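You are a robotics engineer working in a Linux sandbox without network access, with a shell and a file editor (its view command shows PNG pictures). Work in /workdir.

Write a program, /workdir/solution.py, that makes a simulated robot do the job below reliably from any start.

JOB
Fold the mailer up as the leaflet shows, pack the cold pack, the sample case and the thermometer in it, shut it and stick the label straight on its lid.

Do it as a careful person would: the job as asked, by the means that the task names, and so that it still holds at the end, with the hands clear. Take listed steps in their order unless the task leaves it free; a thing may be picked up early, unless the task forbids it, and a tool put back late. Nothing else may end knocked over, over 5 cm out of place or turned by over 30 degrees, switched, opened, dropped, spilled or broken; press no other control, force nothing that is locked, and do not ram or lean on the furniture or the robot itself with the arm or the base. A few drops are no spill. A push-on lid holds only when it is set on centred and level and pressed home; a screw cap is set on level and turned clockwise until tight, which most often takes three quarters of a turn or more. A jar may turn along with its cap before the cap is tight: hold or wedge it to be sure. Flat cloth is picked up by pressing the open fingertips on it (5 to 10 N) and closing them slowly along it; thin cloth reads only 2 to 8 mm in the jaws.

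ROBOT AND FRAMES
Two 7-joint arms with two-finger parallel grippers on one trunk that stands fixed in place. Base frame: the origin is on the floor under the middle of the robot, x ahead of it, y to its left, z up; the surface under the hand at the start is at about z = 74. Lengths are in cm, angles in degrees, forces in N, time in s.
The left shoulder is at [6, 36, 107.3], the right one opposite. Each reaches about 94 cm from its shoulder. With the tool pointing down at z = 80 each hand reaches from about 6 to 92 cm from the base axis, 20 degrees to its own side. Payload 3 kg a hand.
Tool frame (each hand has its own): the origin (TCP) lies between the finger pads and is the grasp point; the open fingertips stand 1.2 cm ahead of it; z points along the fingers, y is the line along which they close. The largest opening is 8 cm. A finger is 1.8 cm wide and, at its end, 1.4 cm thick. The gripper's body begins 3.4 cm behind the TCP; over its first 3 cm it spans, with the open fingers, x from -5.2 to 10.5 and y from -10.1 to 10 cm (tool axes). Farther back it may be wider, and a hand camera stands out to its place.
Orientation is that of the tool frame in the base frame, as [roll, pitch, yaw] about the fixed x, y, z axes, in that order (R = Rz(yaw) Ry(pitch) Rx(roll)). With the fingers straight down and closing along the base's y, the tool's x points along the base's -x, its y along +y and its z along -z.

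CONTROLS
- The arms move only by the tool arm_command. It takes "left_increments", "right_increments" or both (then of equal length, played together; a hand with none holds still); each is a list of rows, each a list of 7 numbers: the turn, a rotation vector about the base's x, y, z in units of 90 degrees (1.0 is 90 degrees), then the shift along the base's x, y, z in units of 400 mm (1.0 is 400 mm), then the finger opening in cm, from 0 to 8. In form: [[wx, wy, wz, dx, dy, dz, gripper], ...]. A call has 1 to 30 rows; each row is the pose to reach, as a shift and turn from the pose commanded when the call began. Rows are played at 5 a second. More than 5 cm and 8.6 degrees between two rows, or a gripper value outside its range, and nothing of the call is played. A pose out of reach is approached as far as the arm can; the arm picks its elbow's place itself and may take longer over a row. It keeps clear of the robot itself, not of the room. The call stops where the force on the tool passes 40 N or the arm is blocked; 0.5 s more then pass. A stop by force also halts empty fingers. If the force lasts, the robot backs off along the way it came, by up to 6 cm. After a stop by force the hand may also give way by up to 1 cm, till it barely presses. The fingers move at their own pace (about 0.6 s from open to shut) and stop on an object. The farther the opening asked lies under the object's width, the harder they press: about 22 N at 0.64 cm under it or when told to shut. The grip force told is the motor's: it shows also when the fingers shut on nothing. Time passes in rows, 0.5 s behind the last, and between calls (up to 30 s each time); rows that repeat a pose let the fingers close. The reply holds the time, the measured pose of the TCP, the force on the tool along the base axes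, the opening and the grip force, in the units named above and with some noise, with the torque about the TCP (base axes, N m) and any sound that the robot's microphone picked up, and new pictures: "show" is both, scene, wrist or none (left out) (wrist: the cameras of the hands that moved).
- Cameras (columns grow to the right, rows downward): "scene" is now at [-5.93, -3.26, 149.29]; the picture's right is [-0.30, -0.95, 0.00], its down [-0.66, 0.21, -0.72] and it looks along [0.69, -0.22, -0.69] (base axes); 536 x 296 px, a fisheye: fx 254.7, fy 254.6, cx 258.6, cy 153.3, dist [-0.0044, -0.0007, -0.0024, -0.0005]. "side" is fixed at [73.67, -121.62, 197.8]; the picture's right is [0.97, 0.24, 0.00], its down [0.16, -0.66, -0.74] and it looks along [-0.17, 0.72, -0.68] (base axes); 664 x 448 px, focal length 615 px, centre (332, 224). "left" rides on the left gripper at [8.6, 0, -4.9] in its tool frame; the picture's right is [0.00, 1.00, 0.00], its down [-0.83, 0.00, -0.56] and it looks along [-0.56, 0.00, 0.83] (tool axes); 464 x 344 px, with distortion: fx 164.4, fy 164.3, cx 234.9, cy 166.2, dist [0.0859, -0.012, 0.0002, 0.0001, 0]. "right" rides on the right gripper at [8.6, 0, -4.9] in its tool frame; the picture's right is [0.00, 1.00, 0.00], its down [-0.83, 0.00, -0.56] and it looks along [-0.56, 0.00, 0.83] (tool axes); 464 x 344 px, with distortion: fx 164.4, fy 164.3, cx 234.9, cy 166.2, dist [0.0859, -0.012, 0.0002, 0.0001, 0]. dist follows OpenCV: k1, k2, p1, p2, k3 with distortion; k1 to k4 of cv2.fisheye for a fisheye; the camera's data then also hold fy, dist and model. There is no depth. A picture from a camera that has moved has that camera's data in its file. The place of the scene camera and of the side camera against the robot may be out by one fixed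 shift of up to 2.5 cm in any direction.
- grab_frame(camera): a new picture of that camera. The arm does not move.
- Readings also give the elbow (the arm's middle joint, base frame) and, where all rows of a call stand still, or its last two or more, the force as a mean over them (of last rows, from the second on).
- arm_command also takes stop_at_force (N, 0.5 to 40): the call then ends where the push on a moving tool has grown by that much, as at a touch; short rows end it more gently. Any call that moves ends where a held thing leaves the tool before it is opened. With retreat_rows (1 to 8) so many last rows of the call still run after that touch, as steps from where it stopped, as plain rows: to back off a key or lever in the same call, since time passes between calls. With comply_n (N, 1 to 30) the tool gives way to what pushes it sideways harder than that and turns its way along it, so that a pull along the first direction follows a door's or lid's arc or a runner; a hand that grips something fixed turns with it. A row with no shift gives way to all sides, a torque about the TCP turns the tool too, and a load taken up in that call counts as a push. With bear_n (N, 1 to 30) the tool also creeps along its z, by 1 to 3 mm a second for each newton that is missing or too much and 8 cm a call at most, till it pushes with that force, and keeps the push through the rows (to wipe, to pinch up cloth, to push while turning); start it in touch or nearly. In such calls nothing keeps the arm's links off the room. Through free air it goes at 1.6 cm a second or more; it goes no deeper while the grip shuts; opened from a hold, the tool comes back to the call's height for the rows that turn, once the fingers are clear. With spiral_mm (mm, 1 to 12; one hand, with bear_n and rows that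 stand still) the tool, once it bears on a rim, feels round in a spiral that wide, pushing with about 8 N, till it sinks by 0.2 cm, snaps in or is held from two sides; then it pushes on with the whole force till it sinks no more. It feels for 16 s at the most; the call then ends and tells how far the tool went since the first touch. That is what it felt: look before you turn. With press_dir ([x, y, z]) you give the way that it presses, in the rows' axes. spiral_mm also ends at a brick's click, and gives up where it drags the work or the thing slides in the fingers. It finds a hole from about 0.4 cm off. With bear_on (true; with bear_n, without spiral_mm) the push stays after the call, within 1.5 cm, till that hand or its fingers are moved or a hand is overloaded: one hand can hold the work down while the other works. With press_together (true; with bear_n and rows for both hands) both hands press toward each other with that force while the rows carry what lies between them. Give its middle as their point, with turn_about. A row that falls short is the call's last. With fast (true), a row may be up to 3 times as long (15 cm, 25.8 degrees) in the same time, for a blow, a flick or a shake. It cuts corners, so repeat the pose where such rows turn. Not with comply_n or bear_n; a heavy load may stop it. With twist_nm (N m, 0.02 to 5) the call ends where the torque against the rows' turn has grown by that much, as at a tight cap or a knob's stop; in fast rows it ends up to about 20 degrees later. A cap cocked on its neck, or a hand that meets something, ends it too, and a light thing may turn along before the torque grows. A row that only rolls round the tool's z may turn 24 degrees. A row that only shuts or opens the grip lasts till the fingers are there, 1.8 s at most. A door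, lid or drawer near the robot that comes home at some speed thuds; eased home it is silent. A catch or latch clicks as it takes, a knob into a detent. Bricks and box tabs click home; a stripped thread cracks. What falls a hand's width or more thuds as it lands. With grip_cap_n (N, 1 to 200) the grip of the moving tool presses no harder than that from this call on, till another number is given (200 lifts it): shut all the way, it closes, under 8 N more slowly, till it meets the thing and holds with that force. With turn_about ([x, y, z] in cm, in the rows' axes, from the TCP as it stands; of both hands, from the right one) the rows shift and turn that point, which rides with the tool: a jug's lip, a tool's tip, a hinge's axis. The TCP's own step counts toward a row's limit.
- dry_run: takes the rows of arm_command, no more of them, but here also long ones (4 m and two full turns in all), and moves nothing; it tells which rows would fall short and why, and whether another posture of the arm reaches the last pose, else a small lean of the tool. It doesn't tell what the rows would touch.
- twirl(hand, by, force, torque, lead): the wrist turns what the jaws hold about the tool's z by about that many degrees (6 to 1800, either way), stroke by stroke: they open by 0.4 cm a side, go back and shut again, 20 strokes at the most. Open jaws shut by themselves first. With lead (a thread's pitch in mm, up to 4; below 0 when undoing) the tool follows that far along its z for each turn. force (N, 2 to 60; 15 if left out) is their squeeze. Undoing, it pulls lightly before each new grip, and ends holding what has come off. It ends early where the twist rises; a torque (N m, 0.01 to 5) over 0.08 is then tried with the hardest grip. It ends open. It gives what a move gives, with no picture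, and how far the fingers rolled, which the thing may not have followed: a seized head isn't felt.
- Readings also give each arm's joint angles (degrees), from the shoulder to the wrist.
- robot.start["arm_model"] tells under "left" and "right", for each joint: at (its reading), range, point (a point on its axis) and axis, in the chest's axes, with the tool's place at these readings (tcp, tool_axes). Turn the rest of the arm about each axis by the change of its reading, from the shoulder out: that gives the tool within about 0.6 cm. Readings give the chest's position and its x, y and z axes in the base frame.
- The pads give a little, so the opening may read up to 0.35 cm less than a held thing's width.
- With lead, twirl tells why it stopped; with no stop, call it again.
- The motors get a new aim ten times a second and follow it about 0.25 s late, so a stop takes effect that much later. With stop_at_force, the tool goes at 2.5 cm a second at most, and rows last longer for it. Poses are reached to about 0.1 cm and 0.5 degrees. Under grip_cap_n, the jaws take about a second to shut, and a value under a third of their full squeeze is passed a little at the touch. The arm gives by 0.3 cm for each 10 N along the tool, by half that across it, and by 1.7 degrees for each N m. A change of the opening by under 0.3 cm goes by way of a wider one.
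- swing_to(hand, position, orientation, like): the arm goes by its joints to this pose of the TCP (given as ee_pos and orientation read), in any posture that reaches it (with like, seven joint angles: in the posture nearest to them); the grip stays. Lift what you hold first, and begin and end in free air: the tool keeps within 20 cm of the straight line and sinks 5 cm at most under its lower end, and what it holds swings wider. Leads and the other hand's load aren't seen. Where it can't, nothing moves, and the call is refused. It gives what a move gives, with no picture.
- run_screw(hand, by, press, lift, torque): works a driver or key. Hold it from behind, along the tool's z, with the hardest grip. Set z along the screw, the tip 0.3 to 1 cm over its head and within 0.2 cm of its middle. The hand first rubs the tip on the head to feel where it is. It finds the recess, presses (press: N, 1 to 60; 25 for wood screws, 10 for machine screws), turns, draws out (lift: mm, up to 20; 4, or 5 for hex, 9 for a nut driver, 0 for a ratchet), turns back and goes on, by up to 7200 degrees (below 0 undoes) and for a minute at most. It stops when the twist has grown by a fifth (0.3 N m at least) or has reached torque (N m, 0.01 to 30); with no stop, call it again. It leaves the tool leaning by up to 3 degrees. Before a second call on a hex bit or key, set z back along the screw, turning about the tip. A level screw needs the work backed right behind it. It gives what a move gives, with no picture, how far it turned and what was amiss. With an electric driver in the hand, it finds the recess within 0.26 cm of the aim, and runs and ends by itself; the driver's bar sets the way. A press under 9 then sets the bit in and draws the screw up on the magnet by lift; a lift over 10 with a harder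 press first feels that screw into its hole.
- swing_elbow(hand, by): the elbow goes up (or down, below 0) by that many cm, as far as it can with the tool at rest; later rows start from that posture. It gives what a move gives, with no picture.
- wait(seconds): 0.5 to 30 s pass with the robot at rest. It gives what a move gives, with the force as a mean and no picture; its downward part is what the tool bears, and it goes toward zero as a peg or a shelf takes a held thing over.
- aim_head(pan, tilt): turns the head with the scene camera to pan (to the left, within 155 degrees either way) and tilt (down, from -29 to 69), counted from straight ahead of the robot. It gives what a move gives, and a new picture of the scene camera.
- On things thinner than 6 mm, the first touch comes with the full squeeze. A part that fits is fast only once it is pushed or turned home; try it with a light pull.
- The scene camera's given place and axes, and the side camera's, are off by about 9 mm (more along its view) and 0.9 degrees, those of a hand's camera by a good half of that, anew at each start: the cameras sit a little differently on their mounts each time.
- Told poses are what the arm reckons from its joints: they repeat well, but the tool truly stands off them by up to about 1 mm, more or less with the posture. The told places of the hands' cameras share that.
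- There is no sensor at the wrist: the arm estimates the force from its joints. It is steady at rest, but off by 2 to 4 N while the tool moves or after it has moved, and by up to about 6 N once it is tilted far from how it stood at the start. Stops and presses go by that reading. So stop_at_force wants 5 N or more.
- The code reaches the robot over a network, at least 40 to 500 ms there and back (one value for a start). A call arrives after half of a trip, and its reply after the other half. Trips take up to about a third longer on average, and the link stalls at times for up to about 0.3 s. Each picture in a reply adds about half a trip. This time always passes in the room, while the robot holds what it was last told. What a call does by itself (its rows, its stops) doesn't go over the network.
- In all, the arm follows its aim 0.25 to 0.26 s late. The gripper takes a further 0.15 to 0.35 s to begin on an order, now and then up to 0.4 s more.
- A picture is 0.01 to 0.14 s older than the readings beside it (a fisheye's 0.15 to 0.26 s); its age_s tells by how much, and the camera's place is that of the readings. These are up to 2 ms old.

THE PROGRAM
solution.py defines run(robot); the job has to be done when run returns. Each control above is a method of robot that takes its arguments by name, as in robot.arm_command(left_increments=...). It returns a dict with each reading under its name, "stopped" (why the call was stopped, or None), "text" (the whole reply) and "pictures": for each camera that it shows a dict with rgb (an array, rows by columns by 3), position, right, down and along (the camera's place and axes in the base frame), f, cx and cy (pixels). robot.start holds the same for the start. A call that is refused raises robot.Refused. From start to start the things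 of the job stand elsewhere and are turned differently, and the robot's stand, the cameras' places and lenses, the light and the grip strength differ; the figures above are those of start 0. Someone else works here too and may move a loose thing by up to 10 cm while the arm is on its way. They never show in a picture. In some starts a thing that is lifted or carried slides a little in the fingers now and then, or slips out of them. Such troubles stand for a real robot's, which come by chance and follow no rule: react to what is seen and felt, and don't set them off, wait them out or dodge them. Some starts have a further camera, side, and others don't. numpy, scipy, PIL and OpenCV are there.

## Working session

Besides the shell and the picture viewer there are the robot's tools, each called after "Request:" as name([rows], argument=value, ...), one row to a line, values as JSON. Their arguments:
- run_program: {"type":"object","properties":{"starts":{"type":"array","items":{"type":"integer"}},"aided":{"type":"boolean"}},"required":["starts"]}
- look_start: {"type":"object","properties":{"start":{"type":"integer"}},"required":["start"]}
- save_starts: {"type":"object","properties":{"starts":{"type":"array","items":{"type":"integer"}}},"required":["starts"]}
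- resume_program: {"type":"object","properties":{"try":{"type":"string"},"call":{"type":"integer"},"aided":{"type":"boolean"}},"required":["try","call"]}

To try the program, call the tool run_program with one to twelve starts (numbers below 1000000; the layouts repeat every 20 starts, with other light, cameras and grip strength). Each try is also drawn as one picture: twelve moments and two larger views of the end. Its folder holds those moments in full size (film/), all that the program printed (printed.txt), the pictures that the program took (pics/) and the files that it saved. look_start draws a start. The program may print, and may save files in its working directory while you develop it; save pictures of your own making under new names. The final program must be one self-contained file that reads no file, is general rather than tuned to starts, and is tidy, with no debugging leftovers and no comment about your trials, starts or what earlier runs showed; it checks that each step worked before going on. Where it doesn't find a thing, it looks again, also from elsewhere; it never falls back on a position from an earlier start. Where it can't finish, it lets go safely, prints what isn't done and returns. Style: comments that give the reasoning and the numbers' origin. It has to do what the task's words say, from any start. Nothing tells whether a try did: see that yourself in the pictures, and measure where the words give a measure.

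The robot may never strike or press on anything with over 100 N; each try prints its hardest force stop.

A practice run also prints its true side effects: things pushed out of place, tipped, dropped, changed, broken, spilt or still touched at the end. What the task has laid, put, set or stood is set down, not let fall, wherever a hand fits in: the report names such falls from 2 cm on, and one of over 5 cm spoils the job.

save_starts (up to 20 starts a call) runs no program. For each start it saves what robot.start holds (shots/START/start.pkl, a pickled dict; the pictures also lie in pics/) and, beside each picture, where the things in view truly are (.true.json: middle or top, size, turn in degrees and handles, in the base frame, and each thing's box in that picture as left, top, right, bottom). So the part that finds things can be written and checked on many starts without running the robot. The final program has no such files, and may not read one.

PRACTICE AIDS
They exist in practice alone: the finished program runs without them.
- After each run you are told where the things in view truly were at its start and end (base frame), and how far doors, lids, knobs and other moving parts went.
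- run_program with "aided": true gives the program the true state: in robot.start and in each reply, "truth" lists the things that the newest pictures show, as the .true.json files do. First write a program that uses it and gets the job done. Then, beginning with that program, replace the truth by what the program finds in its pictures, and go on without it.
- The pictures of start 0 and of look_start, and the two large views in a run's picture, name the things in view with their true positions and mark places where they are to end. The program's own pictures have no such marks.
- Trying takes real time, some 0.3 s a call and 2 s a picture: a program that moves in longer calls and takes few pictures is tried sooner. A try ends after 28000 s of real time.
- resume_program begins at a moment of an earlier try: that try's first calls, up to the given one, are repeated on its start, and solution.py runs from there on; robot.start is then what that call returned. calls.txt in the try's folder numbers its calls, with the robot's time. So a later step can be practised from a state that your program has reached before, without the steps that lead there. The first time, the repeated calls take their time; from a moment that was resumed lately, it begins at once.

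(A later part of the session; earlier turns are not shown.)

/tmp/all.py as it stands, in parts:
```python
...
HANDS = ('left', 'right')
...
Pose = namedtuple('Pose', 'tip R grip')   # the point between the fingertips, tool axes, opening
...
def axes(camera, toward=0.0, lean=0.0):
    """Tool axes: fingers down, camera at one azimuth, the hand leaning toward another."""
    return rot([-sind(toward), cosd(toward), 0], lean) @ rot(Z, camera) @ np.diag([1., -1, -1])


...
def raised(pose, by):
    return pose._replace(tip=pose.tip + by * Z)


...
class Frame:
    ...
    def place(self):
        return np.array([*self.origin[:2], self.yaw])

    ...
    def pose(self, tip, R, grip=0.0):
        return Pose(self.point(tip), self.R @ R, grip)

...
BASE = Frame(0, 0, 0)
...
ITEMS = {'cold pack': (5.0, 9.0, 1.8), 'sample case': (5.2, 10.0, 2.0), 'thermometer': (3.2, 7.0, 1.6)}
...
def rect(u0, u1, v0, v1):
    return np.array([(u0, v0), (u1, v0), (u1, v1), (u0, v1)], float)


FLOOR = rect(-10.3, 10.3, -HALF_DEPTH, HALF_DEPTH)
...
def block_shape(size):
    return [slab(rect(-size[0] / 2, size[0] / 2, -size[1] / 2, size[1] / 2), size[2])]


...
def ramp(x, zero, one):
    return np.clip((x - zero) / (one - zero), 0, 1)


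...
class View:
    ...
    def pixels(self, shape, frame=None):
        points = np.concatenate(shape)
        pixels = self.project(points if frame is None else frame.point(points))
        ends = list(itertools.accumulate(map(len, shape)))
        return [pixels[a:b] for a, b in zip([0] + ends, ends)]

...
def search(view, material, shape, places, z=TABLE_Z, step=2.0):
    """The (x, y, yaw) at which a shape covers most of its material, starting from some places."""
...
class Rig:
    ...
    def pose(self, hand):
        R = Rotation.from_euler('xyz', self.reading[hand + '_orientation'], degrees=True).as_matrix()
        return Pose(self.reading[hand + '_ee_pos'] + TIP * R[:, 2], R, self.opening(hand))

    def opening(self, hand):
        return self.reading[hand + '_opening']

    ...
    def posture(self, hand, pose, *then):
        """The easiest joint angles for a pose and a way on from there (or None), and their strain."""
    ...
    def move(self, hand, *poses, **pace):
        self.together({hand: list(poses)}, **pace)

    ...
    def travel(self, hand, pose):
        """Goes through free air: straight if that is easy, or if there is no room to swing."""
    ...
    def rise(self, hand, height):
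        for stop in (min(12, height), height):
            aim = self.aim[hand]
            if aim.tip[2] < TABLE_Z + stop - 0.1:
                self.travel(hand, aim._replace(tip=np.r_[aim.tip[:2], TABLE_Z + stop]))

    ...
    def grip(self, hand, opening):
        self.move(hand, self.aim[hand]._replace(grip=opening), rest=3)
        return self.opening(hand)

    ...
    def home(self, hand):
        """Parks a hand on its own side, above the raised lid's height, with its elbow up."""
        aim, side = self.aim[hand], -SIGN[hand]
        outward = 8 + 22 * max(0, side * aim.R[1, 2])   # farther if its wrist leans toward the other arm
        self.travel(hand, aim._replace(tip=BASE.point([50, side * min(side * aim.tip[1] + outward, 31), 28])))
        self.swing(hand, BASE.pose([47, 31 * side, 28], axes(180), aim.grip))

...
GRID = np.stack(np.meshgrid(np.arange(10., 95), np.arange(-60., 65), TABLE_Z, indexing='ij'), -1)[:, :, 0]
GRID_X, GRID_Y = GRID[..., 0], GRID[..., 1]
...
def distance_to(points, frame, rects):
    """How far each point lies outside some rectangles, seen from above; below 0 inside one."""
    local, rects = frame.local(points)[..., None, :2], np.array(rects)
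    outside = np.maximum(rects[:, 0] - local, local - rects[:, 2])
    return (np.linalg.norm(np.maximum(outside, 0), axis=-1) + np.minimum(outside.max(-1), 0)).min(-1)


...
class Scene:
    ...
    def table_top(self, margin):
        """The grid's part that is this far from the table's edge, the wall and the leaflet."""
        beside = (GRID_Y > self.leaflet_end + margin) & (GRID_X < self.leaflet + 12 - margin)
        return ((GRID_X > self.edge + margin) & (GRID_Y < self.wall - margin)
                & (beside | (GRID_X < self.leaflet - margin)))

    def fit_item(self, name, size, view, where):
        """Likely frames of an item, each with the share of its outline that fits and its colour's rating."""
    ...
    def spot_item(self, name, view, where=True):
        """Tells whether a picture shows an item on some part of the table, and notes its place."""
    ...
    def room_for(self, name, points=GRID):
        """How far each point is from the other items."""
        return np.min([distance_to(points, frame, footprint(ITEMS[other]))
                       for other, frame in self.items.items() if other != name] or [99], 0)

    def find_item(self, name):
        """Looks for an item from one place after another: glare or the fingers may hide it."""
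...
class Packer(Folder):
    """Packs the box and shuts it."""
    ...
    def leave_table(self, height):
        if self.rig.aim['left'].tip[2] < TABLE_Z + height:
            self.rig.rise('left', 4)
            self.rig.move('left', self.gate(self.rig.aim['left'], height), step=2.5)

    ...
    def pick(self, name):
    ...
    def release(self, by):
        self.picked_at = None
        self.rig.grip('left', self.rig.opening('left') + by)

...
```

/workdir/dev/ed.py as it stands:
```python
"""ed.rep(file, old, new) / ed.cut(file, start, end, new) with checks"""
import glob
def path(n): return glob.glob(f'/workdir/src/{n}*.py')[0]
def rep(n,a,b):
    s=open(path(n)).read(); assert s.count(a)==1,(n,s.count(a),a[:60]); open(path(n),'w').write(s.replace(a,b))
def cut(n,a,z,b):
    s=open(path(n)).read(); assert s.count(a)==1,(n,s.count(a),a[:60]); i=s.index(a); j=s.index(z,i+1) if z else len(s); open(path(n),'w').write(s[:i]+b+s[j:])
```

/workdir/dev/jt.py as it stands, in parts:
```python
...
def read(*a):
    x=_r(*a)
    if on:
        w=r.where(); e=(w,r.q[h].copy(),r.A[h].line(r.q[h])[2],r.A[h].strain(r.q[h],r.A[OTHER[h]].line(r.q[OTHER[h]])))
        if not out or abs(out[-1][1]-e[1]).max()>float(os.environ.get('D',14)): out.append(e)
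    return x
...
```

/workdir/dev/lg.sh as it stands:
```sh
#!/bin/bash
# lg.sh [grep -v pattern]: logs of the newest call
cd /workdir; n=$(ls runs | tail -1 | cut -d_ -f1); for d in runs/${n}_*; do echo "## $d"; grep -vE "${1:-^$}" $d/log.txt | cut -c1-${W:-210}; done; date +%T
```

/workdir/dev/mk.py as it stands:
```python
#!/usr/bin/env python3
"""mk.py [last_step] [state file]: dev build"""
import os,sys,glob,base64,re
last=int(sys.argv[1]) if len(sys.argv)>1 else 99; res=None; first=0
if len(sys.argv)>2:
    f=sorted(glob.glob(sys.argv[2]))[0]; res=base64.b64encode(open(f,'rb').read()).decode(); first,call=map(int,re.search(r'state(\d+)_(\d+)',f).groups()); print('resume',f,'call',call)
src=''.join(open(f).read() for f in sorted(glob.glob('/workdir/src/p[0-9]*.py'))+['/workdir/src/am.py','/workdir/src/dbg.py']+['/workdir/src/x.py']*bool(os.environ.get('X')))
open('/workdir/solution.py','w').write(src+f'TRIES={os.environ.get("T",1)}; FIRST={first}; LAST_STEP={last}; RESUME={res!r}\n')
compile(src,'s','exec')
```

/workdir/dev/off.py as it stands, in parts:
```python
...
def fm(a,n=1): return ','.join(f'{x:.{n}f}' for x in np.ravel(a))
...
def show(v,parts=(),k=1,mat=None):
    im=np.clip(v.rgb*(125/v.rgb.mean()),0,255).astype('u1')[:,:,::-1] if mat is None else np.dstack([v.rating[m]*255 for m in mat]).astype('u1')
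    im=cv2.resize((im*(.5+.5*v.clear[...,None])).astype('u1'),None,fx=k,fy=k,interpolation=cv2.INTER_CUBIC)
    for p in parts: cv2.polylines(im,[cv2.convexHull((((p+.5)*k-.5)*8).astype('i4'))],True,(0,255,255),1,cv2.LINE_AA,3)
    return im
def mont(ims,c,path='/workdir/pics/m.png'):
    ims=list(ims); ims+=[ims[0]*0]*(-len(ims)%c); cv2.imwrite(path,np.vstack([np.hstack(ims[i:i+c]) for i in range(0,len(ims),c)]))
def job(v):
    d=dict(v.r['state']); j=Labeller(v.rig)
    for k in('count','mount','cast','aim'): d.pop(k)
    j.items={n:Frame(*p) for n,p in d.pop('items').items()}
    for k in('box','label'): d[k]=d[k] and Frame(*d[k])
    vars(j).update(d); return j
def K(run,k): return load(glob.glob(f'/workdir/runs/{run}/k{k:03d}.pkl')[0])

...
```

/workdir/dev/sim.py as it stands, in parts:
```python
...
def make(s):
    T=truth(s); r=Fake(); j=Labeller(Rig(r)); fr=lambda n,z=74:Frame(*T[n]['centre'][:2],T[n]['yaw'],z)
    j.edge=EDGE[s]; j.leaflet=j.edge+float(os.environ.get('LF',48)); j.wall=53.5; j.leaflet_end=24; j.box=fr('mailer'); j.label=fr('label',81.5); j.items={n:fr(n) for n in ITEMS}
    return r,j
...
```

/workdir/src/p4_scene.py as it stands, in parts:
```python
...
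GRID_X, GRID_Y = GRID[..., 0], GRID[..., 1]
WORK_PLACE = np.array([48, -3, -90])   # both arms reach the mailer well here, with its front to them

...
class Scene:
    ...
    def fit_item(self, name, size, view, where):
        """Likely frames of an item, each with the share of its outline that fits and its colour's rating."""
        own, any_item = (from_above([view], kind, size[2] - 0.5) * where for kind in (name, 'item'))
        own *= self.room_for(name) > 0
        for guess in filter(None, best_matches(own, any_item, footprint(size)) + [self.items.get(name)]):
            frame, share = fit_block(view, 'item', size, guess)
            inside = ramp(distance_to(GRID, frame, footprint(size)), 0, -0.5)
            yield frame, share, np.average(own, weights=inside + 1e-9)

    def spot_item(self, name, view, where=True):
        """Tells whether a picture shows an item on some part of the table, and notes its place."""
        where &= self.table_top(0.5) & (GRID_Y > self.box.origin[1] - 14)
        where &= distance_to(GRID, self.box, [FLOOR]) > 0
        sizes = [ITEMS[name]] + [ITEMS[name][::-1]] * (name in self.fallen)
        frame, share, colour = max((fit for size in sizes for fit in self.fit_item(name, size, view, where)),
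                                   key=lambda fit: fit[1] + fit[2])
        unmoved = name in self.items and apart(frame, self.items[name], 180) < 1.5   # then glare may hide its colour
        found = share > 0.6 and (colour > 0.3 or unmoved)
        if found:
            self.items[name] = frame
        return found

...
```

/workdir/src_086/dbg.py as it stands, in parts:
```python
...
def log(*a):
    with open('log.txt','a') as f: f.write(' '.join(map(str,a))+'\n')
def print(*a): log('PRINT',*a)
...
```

```bash
cd /workdir/dev; cat > v.py <<'E'
exec(open('/workdir/dev/off.py').read())
n='thermometer'; ims=[]
for k in (65,66,68,69,70,71,72,74,77,78,80,82,90,92):
    v=K('086_start60',k)
    j=job(v); j.fallen={n}
    where=j.table_top(0.5) & (GRID_Y > j.box.origin[1] - 14)&(distance_to(GRID, j.box, [FLOOR]) > 0)
    out=[]
    for size in (ITEMS[n],ITEMS[n][::-1]):
        fits=list(j.fit_item(n,size,v,where))
        f,s,c=max(fits,key=lambda f:f[1]+f[2]); out.append(f'{fm(f.place(),0)} {s:.2f} {c:.2f}')
    print(k,*out,sep=' | ')
    if k in (68,78,92,70): ims.append(show(v,v.pixels(block_shape(size),f)))
mont(ims,2)
E
python3 v.py
```

```text
65 | 62,30,103 0.48 0.47 | 61,29,-58 0.81 0.84
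66 | 62,29,96 0.41 0.34 | 62,29,-58 0.96 0.72
68 | 61,30,-59 0.46 0.43 | 56,3,-0 0.73 0.86
69 | 62,29,-54 0.81 0.48 | 61,29,-59 0.89 0.82
70 | 62,29,-59 0.42 0.48 | 62,30,-57 0.96 0.89
71 | 62,30,-59 0.48 0.40 | 61,29,-61 0.73 0.81
72 | 61,30,-59 0.50 0.37 | 62,29,-58 0.92 0.74
74 | 59,3,-2 0.47 0.53 | 61,29,-58 0.96 0.86
77 | 62,29,105 0.48 0.49 | 62,29,-58 0.77 0.79
78 | 58,4,-0 0.60 0.50 | 58,5,10 0.90 0.75
80 | 62,29,-46 0.39 0.70 | 62,29,-58 0.75 0.91
82 | 61,30,-57 0.50 0.35 | 62,29,-56 0.88 0.74
90 | 63,31,-45 0.45 0.64 | 61,30,-58 0.97 0.91
92 | 58,4,1 0.61 0.49 | 58,5,10 0.87 0.76
```

View /workdir/pics/m.png

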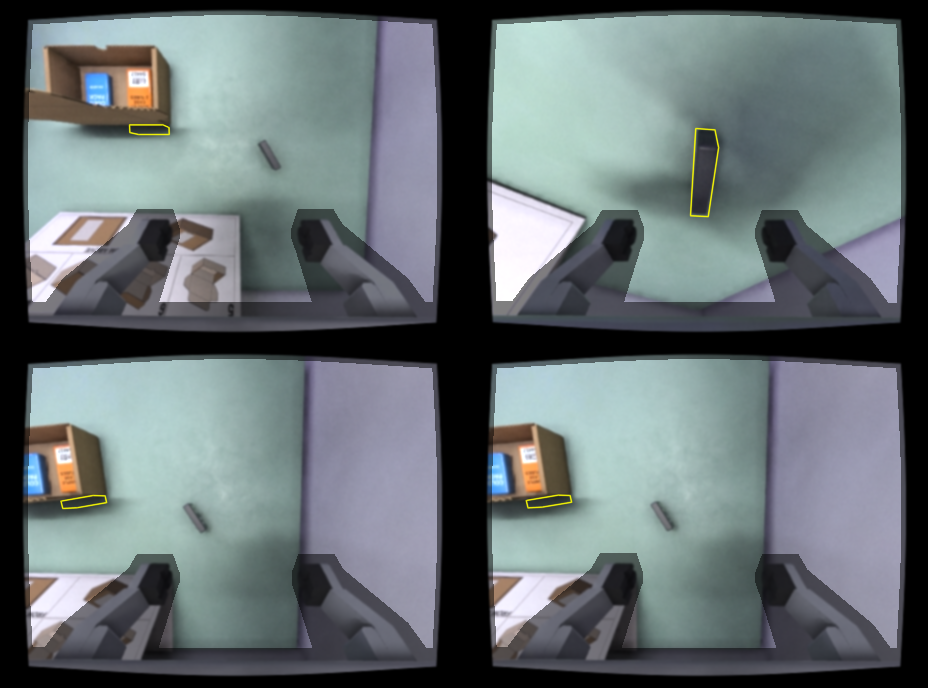

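```bash
cd /workdir/dev; cat > e.py <<'E'
from ed import *
rep('p4',"""        where &= distance_to(GRID, self.box, [FLOOR]) > 0
""","""        where &= distance_to(GRID, self.box, [FLOOR, LID_SHADOW]) > 0
""")
rep('p4',"""        own *= self.room_for(name) > 0
""","""        own *= (self.room_for(name) > 0) * ramp(distance_to(GRID, self.box, [FLOOR]), -3, 5)   # walls cast shade
""")
rep('p4',"""WORK_PLACE = np""","""LID_SHADOW = rect(-12, 12, 6.4, 14)    # behind the box, the table looks as dark as the thermometer
WORK_PLACE = np""")
E
python3 e.py; cat > v.py <<'E'
exec(open('/workdir/dev/off.py').read())
n='thermometer'
for k in (67,68,73,78,87,92):
    v=K('086_start60',k); j=job(v); j.fallen={n}
    print(k,j.spot_item(n,v), n in j.items and fm(j.items[n].place()))
E
python3 v.py; cat > ../src/x.py <<'E'
_st2=steps
def steps(job):
    S=_st2(job); rig=job.rig; rng=np.random.default_rng(int(rig.reading['left_ee_pos'][0]*100))
    def drop(name,lean,h):
        log('== drop',name)
        try:
            job.find_item(name); job.pick(name)
        except Failed as e: log('FAIL',e,*[f'{f.name}:{f.lineno}' for f in traceback.extract_tb(e.__traceback__)[1:]]); raise
        log('  picked',rig.opening('left'))
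        del job.items[name]; job.leave_table(12)
        p=BASE.pose([max(job.edge+22,50)+rng.uniform(-5,5),34+rng.uniform(-2,2),12],axes(180))
        rig.travel('left',p); rig.move('left',Pose(p.tip+(h-12)*Z,axes(180,-90,lean),0)); job.release(3); job.fallen.add(name)
        rig.rise('left',22); rig.home('left')
        job.find_item(name); log('  lies',NEW[name]['centre'])
    _t=Packer.topple
    def t(s,n): log('  topple'); _t(s,n)
    Packer.topple=t
    return S[:1]+[('drop',drop,n,l,h) for n,l,h in (('thermometer',60,8),('thermometer',70,9.5),('thermometer',65,8.6),('cold pack',70,9.5),('sample case',72,9.7),('thermometer',55,7),('cold pack',0,10),('sample case',0,10),('thermometer',0,10))]
E
cd ..; X=1 T=3 dev/mk.py
```

```text
67 False False
68 True 61.3,29.4,-57.1
73 False 61.8,29.5,-53.8
78 True 61.7,29.2,-55.9
87 False 61.2,29.9,-58.3
92 True 61.3,29.8,-58.8
```

Request:
run_program(starts=[60,61], aided=true)

```text
start 60: the program crashed; ended at 81 s after 50 calls; force stops 0; side effects: send logger was dropped, not set down; thermometer was let fall 7 cm into its place; picture: runs/087_start60/film.png
truly, at the start (base frame, cm): mailer middle [49.9, 4.4, 74.1], turned 162.0 degrees; cold pack middle [59.8, 40.0, 74.9], turned -135.0 degrees; mailer inside top [49.7, 4.0, 74.3], turned 162.0 degrees; sample case middle [45.7, 44.7, 75.0], turned -59.0 degrees; thermometer middle [53.7, 23.0, 74.8], turned 170.0 degrees; label middle [50.3, -37.3, 81.5], turned -69.0 degrees; mailer leaflet middle [84.7, 1.9, 87.3], turned -91.0 degrees; mailer left inner wall middle [69.3, -1.8, 74.1], turned to 0.0 degrees (shut 90.0, open 0.0); mailer left wall top middle [66.0, -0.8, 74.1], turned to 0.0 degrees (shut 90.0, open 0.0); mailer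 left outer wall middle [62.7, 0.3, 74.1], turned to 0.0 degrees (shut 90.0, open 0.0); mailer left back ear middle [59.2, -8.5, 74.1], turned to 0.0 degrees (shut 90.0, open 0.0); mailer left front ear middle [65.0, 9.4, 74.1], turned to -0.0 degrees (shut 90.0, open 0.0); mailer left lid wing middle [55.0, -17.3, 74.1], turned to 0.0 degrees (shut 90.0, open 0.0); mailer back wall middle [46.9, -4.7, 74.1], turned to -0.0 degrees (shut 90.0, open 0.0); mailer right front ear middle [40.5, 17.3, 74.1], turned to -0.0 degrees (shut 90.0, open 0.0); mailer front wall middle [52.8, 13.5, 74.1], turned to 0.0 degrees (shut 90.0, open 0.0)
truly, at the end (base frame, cm): mailer middle [49.9, 4.4, 74.1], turned 162.0 degrees; cold pack middle [59.8, 40.0, 74.9], turned -135.0 degrees; mailer inside top [49.7, 4.0, 74.3], turned 162.0 degrees; sample case middle [45.7, 44.7, 75.0], turned -59.0 degrees; thermometer middle [50.4, 33.8, 74.8], turned -94.0 degrees; label middle [50.3, -37.3, 81.5], turned -69.0 degrees; label feeder middle [53.6, -36.1, 77.7], turned -69.0 degrees; mailer tuck flap middle [41.3, -22.2, 74.1], turned to -0.0 degrees (shut 90.0, open 0.0); mailer right front ear middle [40.5, 17.3, 74.1], turned to -0.0 degrees (shut 90.0, open 0.0); mailer left lid wing middle [55.0, -17.3, 74.1], turned to 0.0 degrees (shut 90.0, open 0.0); mailer front wall middle [52.8, 13.5, 74.1], turned to 0.0 degrees (shut 90.0, open 0.0); mailer lid middle [44.1, -13.6, 74.1], turned to 0.0 degrees (shut 90.0, open 0.0); mailer right outer wall middle [37.0, 8.6, 74.1], turned to 0.0 degrees (shut 90.0, open 0.0); mailer right lid wing middle [33.0, -10.2, 74.1], turned to 0.0 degrees (shut 90.0, open 0.0); mailer right wall top middle [33.7, 9.6, 74.1], turned to 0.0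 degrees (shut 90.0, open 0.0); mailer left back ear middle [59.2, -8.5, 74.1], turned to 0.0 degrees (shut 90.0, open 0.0)
truly, parts that move: mailer left inner wall turns from 90 (shut) to 0 (open) degrees: 0 at the start, 0 to 0 on the way, 0 at the end; mailer left wall top turns from 90 (shut) to 0 (open) degrees: 0 at the start, 0 to 0 on the way, 0 at the end; mailer left outer wall turns from 90 (shut) to 0 (open) degrees: 0 at the start, 0 to 0 on the way, 0 at the end; mailer left back ear turns from 90 (shut) to 0 (open) degrees: 0 at the start, 0 to 0 on the way, 0 at the end; mailer left front ear turns from 90 (shut) to 0 (open) degrees: -0 at the start, -0 to -0 on the way, -0 at the end; mailer left lid wing turns from 90 (shut) to 0 (open) degrees: 0 at the start, 0 to 0 on the way, 0 at the end; mailer back wall turns from 90 (shut) to 0 (open) degrees: -0 at the start, -0 to -0 on the way, -0 at the end; mailer right front ear turns from 90 (shut) to 0 (open) degrees: -0 at the start, -0 to -0 on the way, -0 at the end
Traceback (most recent call last):
  File "solution.py", line 1967, in run
    step(*args)
    ~~~~^^^^^^^
  File "solution.py", line 2119, in drop
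    job.find_item(name); log('  lies',NEW[name]['centre'])
    ~~~~~~~~~~~~~^^^^^^
  File "solution.py", line 946, in find_item
    if self.spot_item(name, self.rig.look_at('left', BASE.point([x, y, 0]), 180, 30, 38)):
       ~~~~~~~~~~~~~~^^^^^^^^^^^^^^^^^^^^^^^^^^^^^^^^^^^^^^^^^^^^^^^^^^^^^^^^^^^^^^^^^^^^
  File "solution.py", line 930, in spot_item
    frame, share, colour = max((fit for size in sizes for fit in self.fit_item(name, size, view, where)),
                           ~~~^^^^^^^^^^^^^^^^^^^^^^^^^^^^^^^^^^^^^^^^^^^^^^^^^^^^^^^^^^^^^^^^^^^^^^^^^^^
  File "solution.py", line 930, in <genexpr>
    frame, share, colour = max((fit for size in sizes for fit in self.fit_item(name, size, view, where)),
                                                                 ~~~~~~~~~~~~~^^^^^^^^^^^^^^^^^^^^^^^^^
  File "solution.py", line 921, in fit_item
    frame, share = fit_block(view, 'item', size, guess)
                   ~~~~~~~~~^^^^^^^^^^^^^^^^^^^^^^^^^^^
  File "solution.py", line 2073, in fit_block
    F,sh=_fb(view,m,*a); log(f'  k{COUNT[0]} {m} {sh:.2f}',err(F,'label' if m=='paper' else [n for n in ITEMS if ITEMS[n]==a[0]][0],180)); return F,sh
                                                                                            ~~~~~~~~~~~~~~~~~~~~~~~~~~~~~~~~~~~~^^^
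IndexError: list index out of range

start 61: the program crashed; ended at 115 s after 65 calls; force stops 0; side effects: send logger was dropped, not set down; thermometer was let fall 7 cm into its place; picture: runs/087_start61/film.png
truly, at the start (base frame, cm): mailer middle [39.5, -2.0, 74.1], turned -118.0 degrees; cold pack middle [60.0, 33.8, 74.9], turned 33.0 degrees; mailer inside top [39.8, -2.2, 74.3], turned -118.0 degrees; sample case middle [40.0, 28.3, 75.0], turned -10.0 degrees; thermometer middle [44.4, 43.6, 74.8], turned 95.0 degrees; label middle [51.0, -34.4, 81.5], turned -114.0 degrees; mailer tuck flap middle [64.1, -15.3, 74.1], turned to -0.0 degrees (shut 90.0, open 0.0); mailer lid middle [56.2, -11.0, 74.1], turned to -0.0 degrees (shut 90.0, open 0.0); mailer right lid wing middle [50.8, -21.2, 74.1], turned to 0.0 degrees (shut 90.0, open 0.0); mailer left lid wing middle [61.7, -0.9, 74.1], turned to 0.0 degrees (shut 90.0, open 0.0); mailer back wall middle [47.9, -6.5, 74.1], turned to -0.0 degrees (shut 90.0, open 0.0); label feeder middle [54.3, -35.8, 77.7], turned -114.0 degrees; mailer left inner wall middle [49.2, 16.0, 74.1], turned to 0.0 degrees (shut 90.0, open 0.0); mailer leaflet middle [84.6, 0.0, 87.3], turned -90.0 degrees; mailer right back ear middle [41.7, -17.8, 74.1], turned to 0.0 degrees (shut 90.0, open 0.0); mailer left wall top middle [47.5, 12.9, 74.1], turned to 0.0 degrees (shut 90.0, open 0.0)
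truly, at the end (base frame, cm): mailer middle [39.5, -2.0, 74.1], turned -118.0 degrees; cold pack middle [60.0, 33.8, 74.9], turned 33.0 degrees; mailer inside top [39.8, -2.2, 74.3], turned -118.0 degrees; sample case middle [40.0, 28.3, 75.0], turned -10.0 degrees; thermometer middle [50.2, 33.7, 74.8], turned -103.0 degrees; label middle [51.0, -34.4, 81.5], turned -114.0 degrees; label feeder middle [54.3, -35.8, 77.7], turned -114.0 degrees; mailer right lid wing middle [50.8, -21.2, 74.1], turned to 0.0 degrees (shut 90.0, open 0.0); mailer right back ear middle [41.7, -17.8, 74.1], turned to 0.0 degrees (shut 90.0, open 0.0); mailer left inner wall middle [49.2, 16.0, 74.1], turned to 0.0 degrees (shut 90.0, open 0.0); mailer left wall top middle [47.5, 12.9, 74.1], turned to 0.0 degrees (shut 90.0, open 0.0); mailer left front ear middle [37.3, 13.8, 74.1], turned to -0.0 degrees (shut 90.0, open 0.0); mailer right inner wall middle [29.8, -20.0, 74.1], turned to 0.0 degrees (shut 90.0, open 0.0); mailer left outer wall middle [45.9, 9.9, 74.1], turned to 0.0 degrees (shut 90.0, open 0.0); mailer right wall top middle [31.4, -17.0, 74.1], turned to 0.0 degrees (shut 90.0, open 0.0); mailer lid middle [56.2, -11.0, 74.1], turned to -0.0 degrees (shut 90.0, open 0.0)
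truly, parts that move: mailer tuck flap turns from 90 (shut) to 0 (open) degrees: -0 at the start, -0 to -0 on the way, -0 at the end; mailer lid turns from 90 (shut) to 0 (open) degrees: -0 at the start, -0 to -0 on the way, -0 at the end; mailer right lid wing turns from 90 (shut) to 0 (open) degrees: 0 at the start, 0 to 0 on the way, 0 at the end; mailer left lid wing turns from 90 (shut) to 0 (open) degrees: 0 at the start, 0 to 0 on the way, 0 at the end; mailer back wall turns from 90 (shut) to 0 (open) degrees: -0 at the start, -0 to -0 on the way, -0 at the end; mailer left inner wall turns from 90 (shut) to 0 (open) degrees: 0 at the start, 0 to 0 on the way, 0 at the end; mailer right back ear turns from 90 (shut) to 0 (open) degrees: 0 at the start, 0 to 0 on the way, 0 at the end; mailer left wall top turns from 90 (shut) to 0 (open) degrees: 0 at the start, 0 to 0 on the way, 0 at the end
Traceback (most recent call last):
  File "solution.py", line 1967, in run
    step(*args)
    ~~~~^^^^^^^
  File "solution.py", line 2119, in drop
    job.find_item(name); log('  lies',NEW[name]['centre'])
    ~~~~~~~~~~~~~^^^^^^
  File "solution.py", line 946, in find_item
    if self.spot_item(name, self.rig.look_at('left', BASE.point([x, y, 0]), 180, 30, 38)):
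       ~~~~~~~~~~~~~~^^^^^^^^^^^^^^^^^^^^^^^^^^^^^^^^^^^^^^^^^^^^^^^^^^^^^^^^^^^^^^^^^^^^
  File "solution.py", line 930, in spot_item
    frame, share, colour = max((fit for size in sizes for fit in self.fit_item(name, size, view, where)),
                           ~~~^^^^^^^^^^^^^^^^^^^^^^^^^^^^^^^^^^^^^^^^^^^^^^^^^^^^^^^^^^^^^^^^^^^^^^^^^^^
  File "solution.py", line 930, in <genexpr>
    frame, share, colour = max((fit for size in sizes for fit in self.fit_item(name, size, view, where)),
                                                                 ~~~~~~~~~~~~~^^^^^^^^^^^^^^^^^^^^^^^^^
  File "solution.py", line 921, in fit_item
    frame, share = fit_block(view, 'item', size, guess)
                   ~~~~~~~~~^^^^^^^^^^^^^^^^^^^^^^^^^^^
  File "solution.py", line 2073, in fit_block
    F,sh=_fb(view,m,*a); log(f'  k{COUNT[0]} {m} {sh:.2f}',err(F,'label' if m=='paper' else [n for n in ITEMS if ITEMS[n]==a[0]][0],180)); return F,sh
                                                                                            ~~~~~~~~~~~~~~~~~~~~~~~~~~~~~~~~~~~~^^^
IndexError: list index out of range
```

```bash
cd /workdir; dev/lg.sh '^  k' | head -120
```

```text
## runs/087_start60
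== 0 find the things call 0 t=0
  table 25.5 75.5 53.5 24.0 label 50.2,-37.2,-69.0 mount 0.0,0.1,-0.3,-0.2,0.1,0.1 -0.3,-0.3,0.3,0.0,0.4,0.1
== drop thermometer
  picked 3.14
## runs/087_start61
== 0 find the things call 0 t=0
  table 25.5 75.5 53.5 53.5 label 51.1,-34.3,246.1 mount -0.2,0.5,-1.3,0.4,-0.2,0.2 0.4,0.1,0.2,0.1,-0.3,-0.1
== drop thermometer
  picked 3.2
03:42:40
```

```bash
cd /workdir; sed -i 's/if ITEMS\[n\]==a\[0\]\]/if ITEMS[n][1]==a[0][1]]/' src/dbg.py; python3 - <<'E'
s=open('/workdir/src/x.py').read()
s=s.replace("    _t=Packer.topple","""    def edge(cam):
        name='thermometer'; log('== edge'); job.find_item(name); job.pick(name); job.leave_table(12)
        p=BASE.pose([max(job.edge+24,52),30,12],axes(cam)); rig.travel('left',p); rig.move('left',raised(p,-11.4)); job.release(2); rig.rise('left',8)
        q=Pose(p.tip,axes(cam+90),8); rig.travel('left',q); rig.move('left',raised(q,-11.5),step=1.5); rig.grip('left',0); rig.rise('left',12)
        R=axes(cam+90,cam-90,74); rig.travel('left',Pose(p.tip,R,0)); rig.move('left',Pose(p.tip-8.5*Z,R,0),step=1); job.release(1); job.fallen.add(name); del job.items[name]
        rig.rise('left',22); rig.home('left'); job.find_item(name); log('  lies',NEW[name]['centre'])
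    _t=Packer.topple""")
s=s.replace("return S[:1]+[","return S[:1]+[('e',edge,c) for c in (-90,180,-135)]+[")
open('/workdir/src/x.py','w').write(s)
E
X=1 T=3 dev/mk.py
```

```text
(no output)
```

Request:
run_program(starts=[60], aided=true)

```text
start 60: the program ran to its end; ended at 277 s after 194 calls; force stops 0; side effects: none; picture: runs/088_start60/film.png
truly, at the start (base frame, cm): mailer middle [49.9, 4.4, 74.1], turned 162.0 degrees; cold pack middle [59.8, 40.0, 74.9], turned -135.0 degrees; mailer inside top [49.7, 4.0, 74.3], turned 162.0 degrees; sample case middle [45.7, 44.7, 75.0], turned -59.0 degrees; thermometer middle [53.7, 23.0, 74.8], turned 170.0 degrees; label middle [50.3, -37.3, 81.5], turned -69.0 degrees; mailer leaflet middle [84.7, 1.9, 87.3], turned -91.0 degrees; mailer left inner wall middle [69.3, -1.8, 74.1], turned to 0.0 degrees (shut 90.0, open 0.0); mailer left wall top middle [66.0, -0.8, 74.1], turned to 0.0 degrees (shut 90.0, open 0.0); mailer left outer wall middle [62.7, 0.3, 74.1], turned to 0.0 degrees (shut 90.0, open 0.0); mailer left back ear middle [59.2, -8.5, 74.1], turned to 0.0 degrees (shut 90.0, open 0.0); mailer left front ear middle [65.0, 9.4, 74.1], turned to -0.0 degrees (shut 90.0, open 0.0); mailer left lid wing middle [55.0, -17.3, 74.1], turned to 0.0 degrees (shut 90.0, open 0.0); mailer back wall middle [46.9, -4.7, 74.1], turned to -0.0 degrees (shut 90.0, open 0.0); mailer right front ear middle [40.5, 17.3, 74.1], turned to -0.0 degrees (shut 90.0, open 0.0); mailer front wall middle [52.8, 13.5, 74.1], turned to 0.0 degrees (shut 90.0, open 0.0)
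truly, at the end (base frame, cm): mailer middle [49.9, 4.4, 74.1], turned 162.0 degrees; cold pack middle [59.8, 40.0, 74.9], turned -135.0 degrees; mailer inside top [49.7, 4.0, 74.3], turned 162.0 degrees; sample case middle [45.7, 44.7, 75.0], turned -59.0 degrees; thermometer middle [52.0, 30.0, 74.8], turned 0.0 degrees; label middle [50.3, -37.3, 81.5], turned -69.0 degrees; label feeder middle [53.6, -36.1, 77.7], turned -69.0 degrees; mailer tuck flap middle [41.3, -22.2, 74.1], turned to -0.0 degrees (shut 90.0, open 0.0); mailer right front ear middle [40.5, 17.3, 74.1], turned to -0.0 degrees (shut 90.0, open 0.0); mailer left lid wing middle [55.0, -17.3, 74.1], turned to 0.0 degrees (shut 90.0, open 0.0); mailer lid middle [44.1, -13.6, 74.1], turned to 0.0 degrees (shut 90.0, open 0.0); mailer front wall middle [52.8, 13.5, 74.1], turned to 0.0 degrees (shut 90.0, open 0.0); mailer right outer wall middle [37.0, 8.6, 74.1], turned to 0.0 degrees (shut 90.0, open 0.0); mailer right lid wing middle [33.0, -10.2, 74.1], turned to 0.0 degrees (shut 90.0, open 0.0); mailer right wall top middle [33.7, 9.6, 74.1], turned to 0.0 degrees (shut 90.0, open 0.0); mailer left back ear middle [59.2, -8.5, 74.1], turned to 0.0 degrees (shut 90.0, open 0.0)
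truly, parts that move: mailer left inner wall turns from 90 (shut) to 0 (open) degrees: 0 at the start, 0 to 0 on the way, 0 at the end; mailer left wall top turns from 90 (shut) to 0 (open) degrees: 0 at the start, 0 to 0 on the way, 0 at the end; mailer left outer wall turns from 90 (shut) to 0 (open) degrees: 0 at the start, 0 to 0 on the way, 0 at the end; mailer left back ear turns from 90 (shut) to 0 (open) degrees: 0 at the start, 0 to 0 on the way, 0 at the end; mailer left front ear turns from 90 (shut) to 0 (open) degrees: -0 at the start, -0 to -0 on the way, -0 at the end; mailer left lid wing turns from 90 (shut) to 0 (open) degrees: 0 at the start, 0 to 0 on the way, 0 at the end; mailer back wall turns from 90 (shut) to 0 (open) degrees: -0 at the start, -0 to -0 on the way, -0 at the end; mailer right front ear turns from 90 (shut) to 0 (open) degrees: -0 at the start, -0 to -0 on the way, -0 at the end
```

```bash
cd /workdir; dev/lg.sh '^  k' | head -120
```

```text
## runs/088_start60
== 0 find the things call 0 t=0
  table 25.5 75.5 53.5 24.0 label 50.2,-37.3,-69.2 mount 0.0,0.1,-0.3,-0.2,0.1,0.2 -0.3,-0.4,0.3,0.0,0.4,-0.0
== edge
PRINT Could not e: the arm cannot go that way.
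== edge
PRINT Could not e: the arm cannot go that way.
== edge
PRINT Could not e: the arm cannot go that way.
PRINT Not done: e, e, e, drop, drop, drop, drop, drop, drop, drop, drop, drop.
03:46:51
```

```bash
cd /workdir/dev; cat > v.py <<'E'
from sim import *
r,j=make(0); rig=j.rig
for h in HANDS: rig.home(h)
for x,y in ((52,24),(62,24),(52,30)):
  for cam in range(-180,180,30):
    R=axes(cam,cam+180,74); p=BASE.pose([x,y,12],R)
    print(x,y,cam,round(rig.posture('left',p,raised(p,-8.5))[1],0),end=' | ')
  print()
E
python3 v.py
```

```text
52 24 -180 0.0 | 52 24 -150 1.0 | 52 24 -120 3.0 | 52 24 -90 7.0 | 52 24 -60 14.0 | 52 24 -30 27.0 | 52 24 0 27.0 | 52 24 30 14.0 | 52 24 60 6.0 | 52 24 90 3.0 | 52 24 120 1.0 | 52 24 150 0.0 | 
62 24 -180 inf | 62 24 -150 1.0 | 62 24 -120 4.0 | 62 24 -90 7.0 | 62 24 -60 14.0 | 62 24 -30 26.0 | 62 24 0 37.0 | 62 24 30 15.0 | 62 24 60 7.0 | 62 24 90 3.0 | 62 24 120 1.0 | 62 24 150 inf | 
52 30 -180 0.0 | 52 30 -150 1.0 | 52 30 -120 4.0 | 52 30 -90 7.0 | 52 30 -60 13.0 | 52 30 -30 27.0 | 52 30 0 63.0 | 52 30 30 16.0 | 52 30 60 8.0 | 52 30 90 3.0 | 52 30 120 1.0 | 52 30 150 0.0 | 
```

```bash
cd /workdir; sed -i 's/for c in (-90,180,-135)/for c in (0,30,60)/; s/max(job.edge+24,52),30,12\],axes(cam))/49,30,12],axes(cam+180))/' src/x.py; X=1 T=2 dev/mk.py
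```

```text
(no output)
```

Request:
run_program(starts=[60], aided=true)

```text
start 60: the program ran to its end; ended at 482 s after 232 calls; force stops 0; side effects: none; picture: runs/089_start60/film.png
truly, at the start (base frame, cm): mailer middle [49.9, 4.4, 74.1], turned 162.0 degrees; cold pack middle [59.8, 40.0, 74.9], turned -135.0 degrees; mailer inside top [49.7, 4.0, 74.3], turned 162.0 degrees; sample case middle [45.7, 44.7, 75.0], turned -59.0 degrees; thermometer middle [53.7, 23.0, 74.8], turned 170.0 degrees; label middle [50.3, -37.3, 81.5], turned -69.0 degrees; mailer leaflet middle [84.7, 1.9, 87.3], turned -91.0 degrees; mailer left inner wall middle [69.3, -1.8, 74.1], turned to 0.0 degrees (shut 90.0, open 0.0); mailer left wall top middle [66.0, -0.8, 74.1], turned to 0.0 degrees (shut 90.0, open 0.0); mailer left outer wall middle [62.7, 0.3, 74.1], turned to 0.0 degrees (shut 90.0, open 0.0); mailer left back ear middle [59.2, -8.5, 74.1], turned to 0.0 degrees (shut 90.0, open 0.0); mailer left front ear middle [65.0, 9.4, 74.1], turned to -0.0 degrees (shut 90.0, open 0.0); mailer left lid wing middle [55.0, -17.3, 74.1], turned to 0.0 degrees (shut 90.0, open 0.0); mailer back wall middle [46.9, -4.7, 74.1], turned to -0.0 degrees (shut 90.0, open 0.0); mailer right front ear middle [40.5, 17.3, 74.1], turned to -0.0 degrees (shut 90.0, open 0.0); mailer front wall middle [52.8, 13.5, 74.1], turned to 0.0 degrees (shut 90.0, open 0.0)
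truly, at the end (base frame, cm): mailer middle [49.9, 4.4, 74.1], turned 162.0 degrees; cold pack middle [59.8, 40.0, 74.9], turned -135.0 degrees; mailer inside top [49.7, 4.0, 74.3], turned 162.0 degrees; sample case middle [45.7, 44.7, 75.0], turned -59.0 degrees; thermometer middle [49.3, 30.0, 75.6], turned -26.0 degrees; label middle [50.3, -37.3, 81.5], turned -69.0 degrees; label feeder middle [53.6, -36.1, 77.7], turned -69.0 degrees; mailer tuck flap middle [41.3, -22.2, 74.1], turned to -0.0 degrees (shut 90.0, open 0.0); mailer right front ear middle [40.5, 17.3, 74.1], turned to -0.0 degrees (shut 90.0, open 0.0); mailer left lid wing middle [55.0, -17.3, 74.1], turned to 0.0 degrees (shut 90.0, open 0.0); mailer lid middle [44.1, -13.6, 74.1], turned to 0.0 degrees (shut 90.0, open 0.0); mailer front wall middle [52.8, 13.5, 74.1], turned to 0.0 degrees (shut 90.0, open 0.0); mailer right outer wall middle [37.0, 8.6, 74.1], turned to 0.0 degrees (shut 90.0, open 0.0); mailer right lid wing middle [33.0, -10.2, 74.1], turned to 0.0 degrees (shut 90.0, open 0.0); mailer right wall top middle [33.7, 9.6, 74.1], turned to 0.0 degrees (shut 90.0, open 0.0); mailer left back ear middle [59.2, -8.5, 74.1], turned to 0.0 degrees (shut 90.0, open 0.0)
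truly, parts that move: mailer left inner wall turns from 90 (shut) to 0 (open) degrees: 0 at the start, 0 to 0 on the way, 0 at the end; mailer left wall top turns from 90 (shut) to 0 (open) degrees: 0 at the start, 0 to 0 on the way, 0 at the end; mailer left outer wall turns from 90 (shut) to 0 (open) degrees: 0 at the start, 0 to 0 on the way, 0 at the end; mailer left back ear turns from 90 (shut) to 0 (open) degrees: 0 at the start, 0 to 0 on the way, 0 at the end; mailer left front ear turns from 90 (shut) to 0 (open) degrees: -0 at the start, -0 to -0 on the way, -0 at the end; mailer left lid wing turns from 90 (shut) to 0 (open) degrees: 0 at the start, 0 to 0 on the way, 0 at the end; mailer back wall turns from 90 (shut) to 0 (open) degrees: -0 at the start, -0 to -0 on the way, -0 at the end; mailer right front ear turns from 90 (shut) to 0 (open) degrees: -0 at the start, -0 to -0 on the way, -0 at the end
```

```bash
cd /workdir; dev/lg.sh '^  k' | head -120
```

```text
## runs/089_start60
== 0 find the things call 0 t=0
  table 25.5 75.5 53.5 24.0 label 50.2,-37.2,-69.2 mount -0.0,0.1,-0.4,-0.2,0.0,0.2 -0.2,-0.4,0.3,0.0,0.4,-0.1
== edge
  lies [48.8, 26.5, 74.8]
== edge
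  lies [50.6, 27.3, 74.8]
== edge
  lies [49.2, 29.9, 75.6]
== drop thermometer
  topple
  topple
  topple
  topple
  topple
  topple
FAIL the hand does not get at the thermometer pick:1662
PRINT Could not drop: the hand does not get at the thermometer.
== drop thermometer
  topple
  topple
  topple
  topple
  topple
  topple
FAIL the hand does not get at the thermometer pick:1662
PRINT Could not drop: the hand does not get at the thermometer.
PRINT Not done: drop, drop, drop, drop, drop, drop, drop, drop, drop.
03:53:47
```

```bash
cd /workdir; grep -n -A1 topple runs/089_start60/log.txt | head -24; grep topple runs/089_start60/trace.txt | head -8 | cut -c1-140; cd dev; cat > v.py <<'E'
from off import *
import re
ks=[int(re.search(r'k(\d+)',f.split('/')[-1])[1]) for f in sorted(glob.glob('/workdir/runs/089_start60/k*.pkl'))]
ims=[]
for k in ks[18:27]:
    v=K('089_start60',k); print(k,v.T['thermometer']['centre'],v.T['thermometer']['yaw']); ims.append(show(v))
mont(ims[1:5],2)
E
python3 v.py
```

```text
94:  topple
95-  k22 item 0.39 51,29,-46 err 0.1,0.1,-17.4
--
103:  topple
104-  k23 item 0.50 49,32,-28 err 0.3,1.8,-15.8
--
112:  topple
113-  k24 item 0.39 51,29,-48 err 0.0,0.1,-6.9
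--
121:  topple
122-  k25 item 0.36 50,31,-44 err 1.1,1.4,-14.6
--
130:  topple
131-  k26 item 0.37 51,29,-45 err 0.1,-0.1,-17.2
--
139:  topple
140-FAIL the hand does not get at the thermometer pick:1662
--
159:  topple
160-  k29 item 0.37 52,29,-45 err 0.2,0.0,-16.4
--
168:  topple
169-  k30 item 0.36 50,31,-42 err 1.0,1.3,-14.4
--
116 pick:1661 topple:1642 l:49.30,30.01,75.76 f0,-2,-0 o8.0 q-1,147,2,10,67 r:47.01,-30.99,103.21 f-1,-1,-0 o8.0 q2,147,1,54,6
117 pick:1661 topple:1643 l:54.09,27.22,78.17 f1,-2,0 o8.0 q-1,138,2,18,69 r:47.01,-31.00,103.21 f1,-1,0 o8.0 q2,147,1,54,6
118 pick:1661 topple:1645 l:54.07,27.22,82.19 f1,-1,-1 o8.0 q-2,139,1,23,70 r:47.03,-30.99,103.20 f1,-2,-1 o8.0 q2,147,1,54,6
125 pick:1661 topple:1642 l:51.34,28.98,75.74 f-0,-1,-0 o8.0 q-1,142,2,12,-112 r:47.01,-30.99,103.21 f-1,-2,-1 o8.0 q2,147,1,54,6
126 pick:1661 topple:1643 l:46.62,31.70,78.20 f2,-2,1 o8.0 q-1,153,2,10,-114 r:47.02,-31.00,103.20 f-1,-1,-1 o8.0 q2,147,1,54,6
127 pick:1661 topple:1645 l:46.58,31.71,82.21 f2,-2,1 o8.0 q-1,154,1,17,-113 r:47.02,-30.98,103.20 f-1,-2,1 o8.0 q2,147,1,54,6
134 pick:1661 topple:1642 l:49.23,29.95,75.73 f1,-1,1 o7.97 q4,146,-9,10,76 r:47.01,-30.99,103.21 f-0,0,-2 o8.0 q2,147,1,54,6
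135 pick:1661 topple:1643 l:54.05,27.22,78.14 f1,-2,1 o7.97 q5,138,-7,18,77 r:47.00,-30.99,103.21 f0,-0,-2 o8.0 q2,147,1,54,6
19 [49.2, 29.9, 75.6] 150.0
20 [49.2, 29.9, 75.6] 150.0
21 [49.2, 29.9, 75.6] 150.0
22 [51.2, 28.8, 75.6] 151.0
23 [49.1, 29.9, 75.6] 168.0
24 [51.3, 28.8, 75.6] 139.0
25 [49.2, 30.0, 75.6] -29.0
26 [51.3, 28.9, 75.6] 152.0
27 [49.3, 30.0, 75.6] 155.0
```

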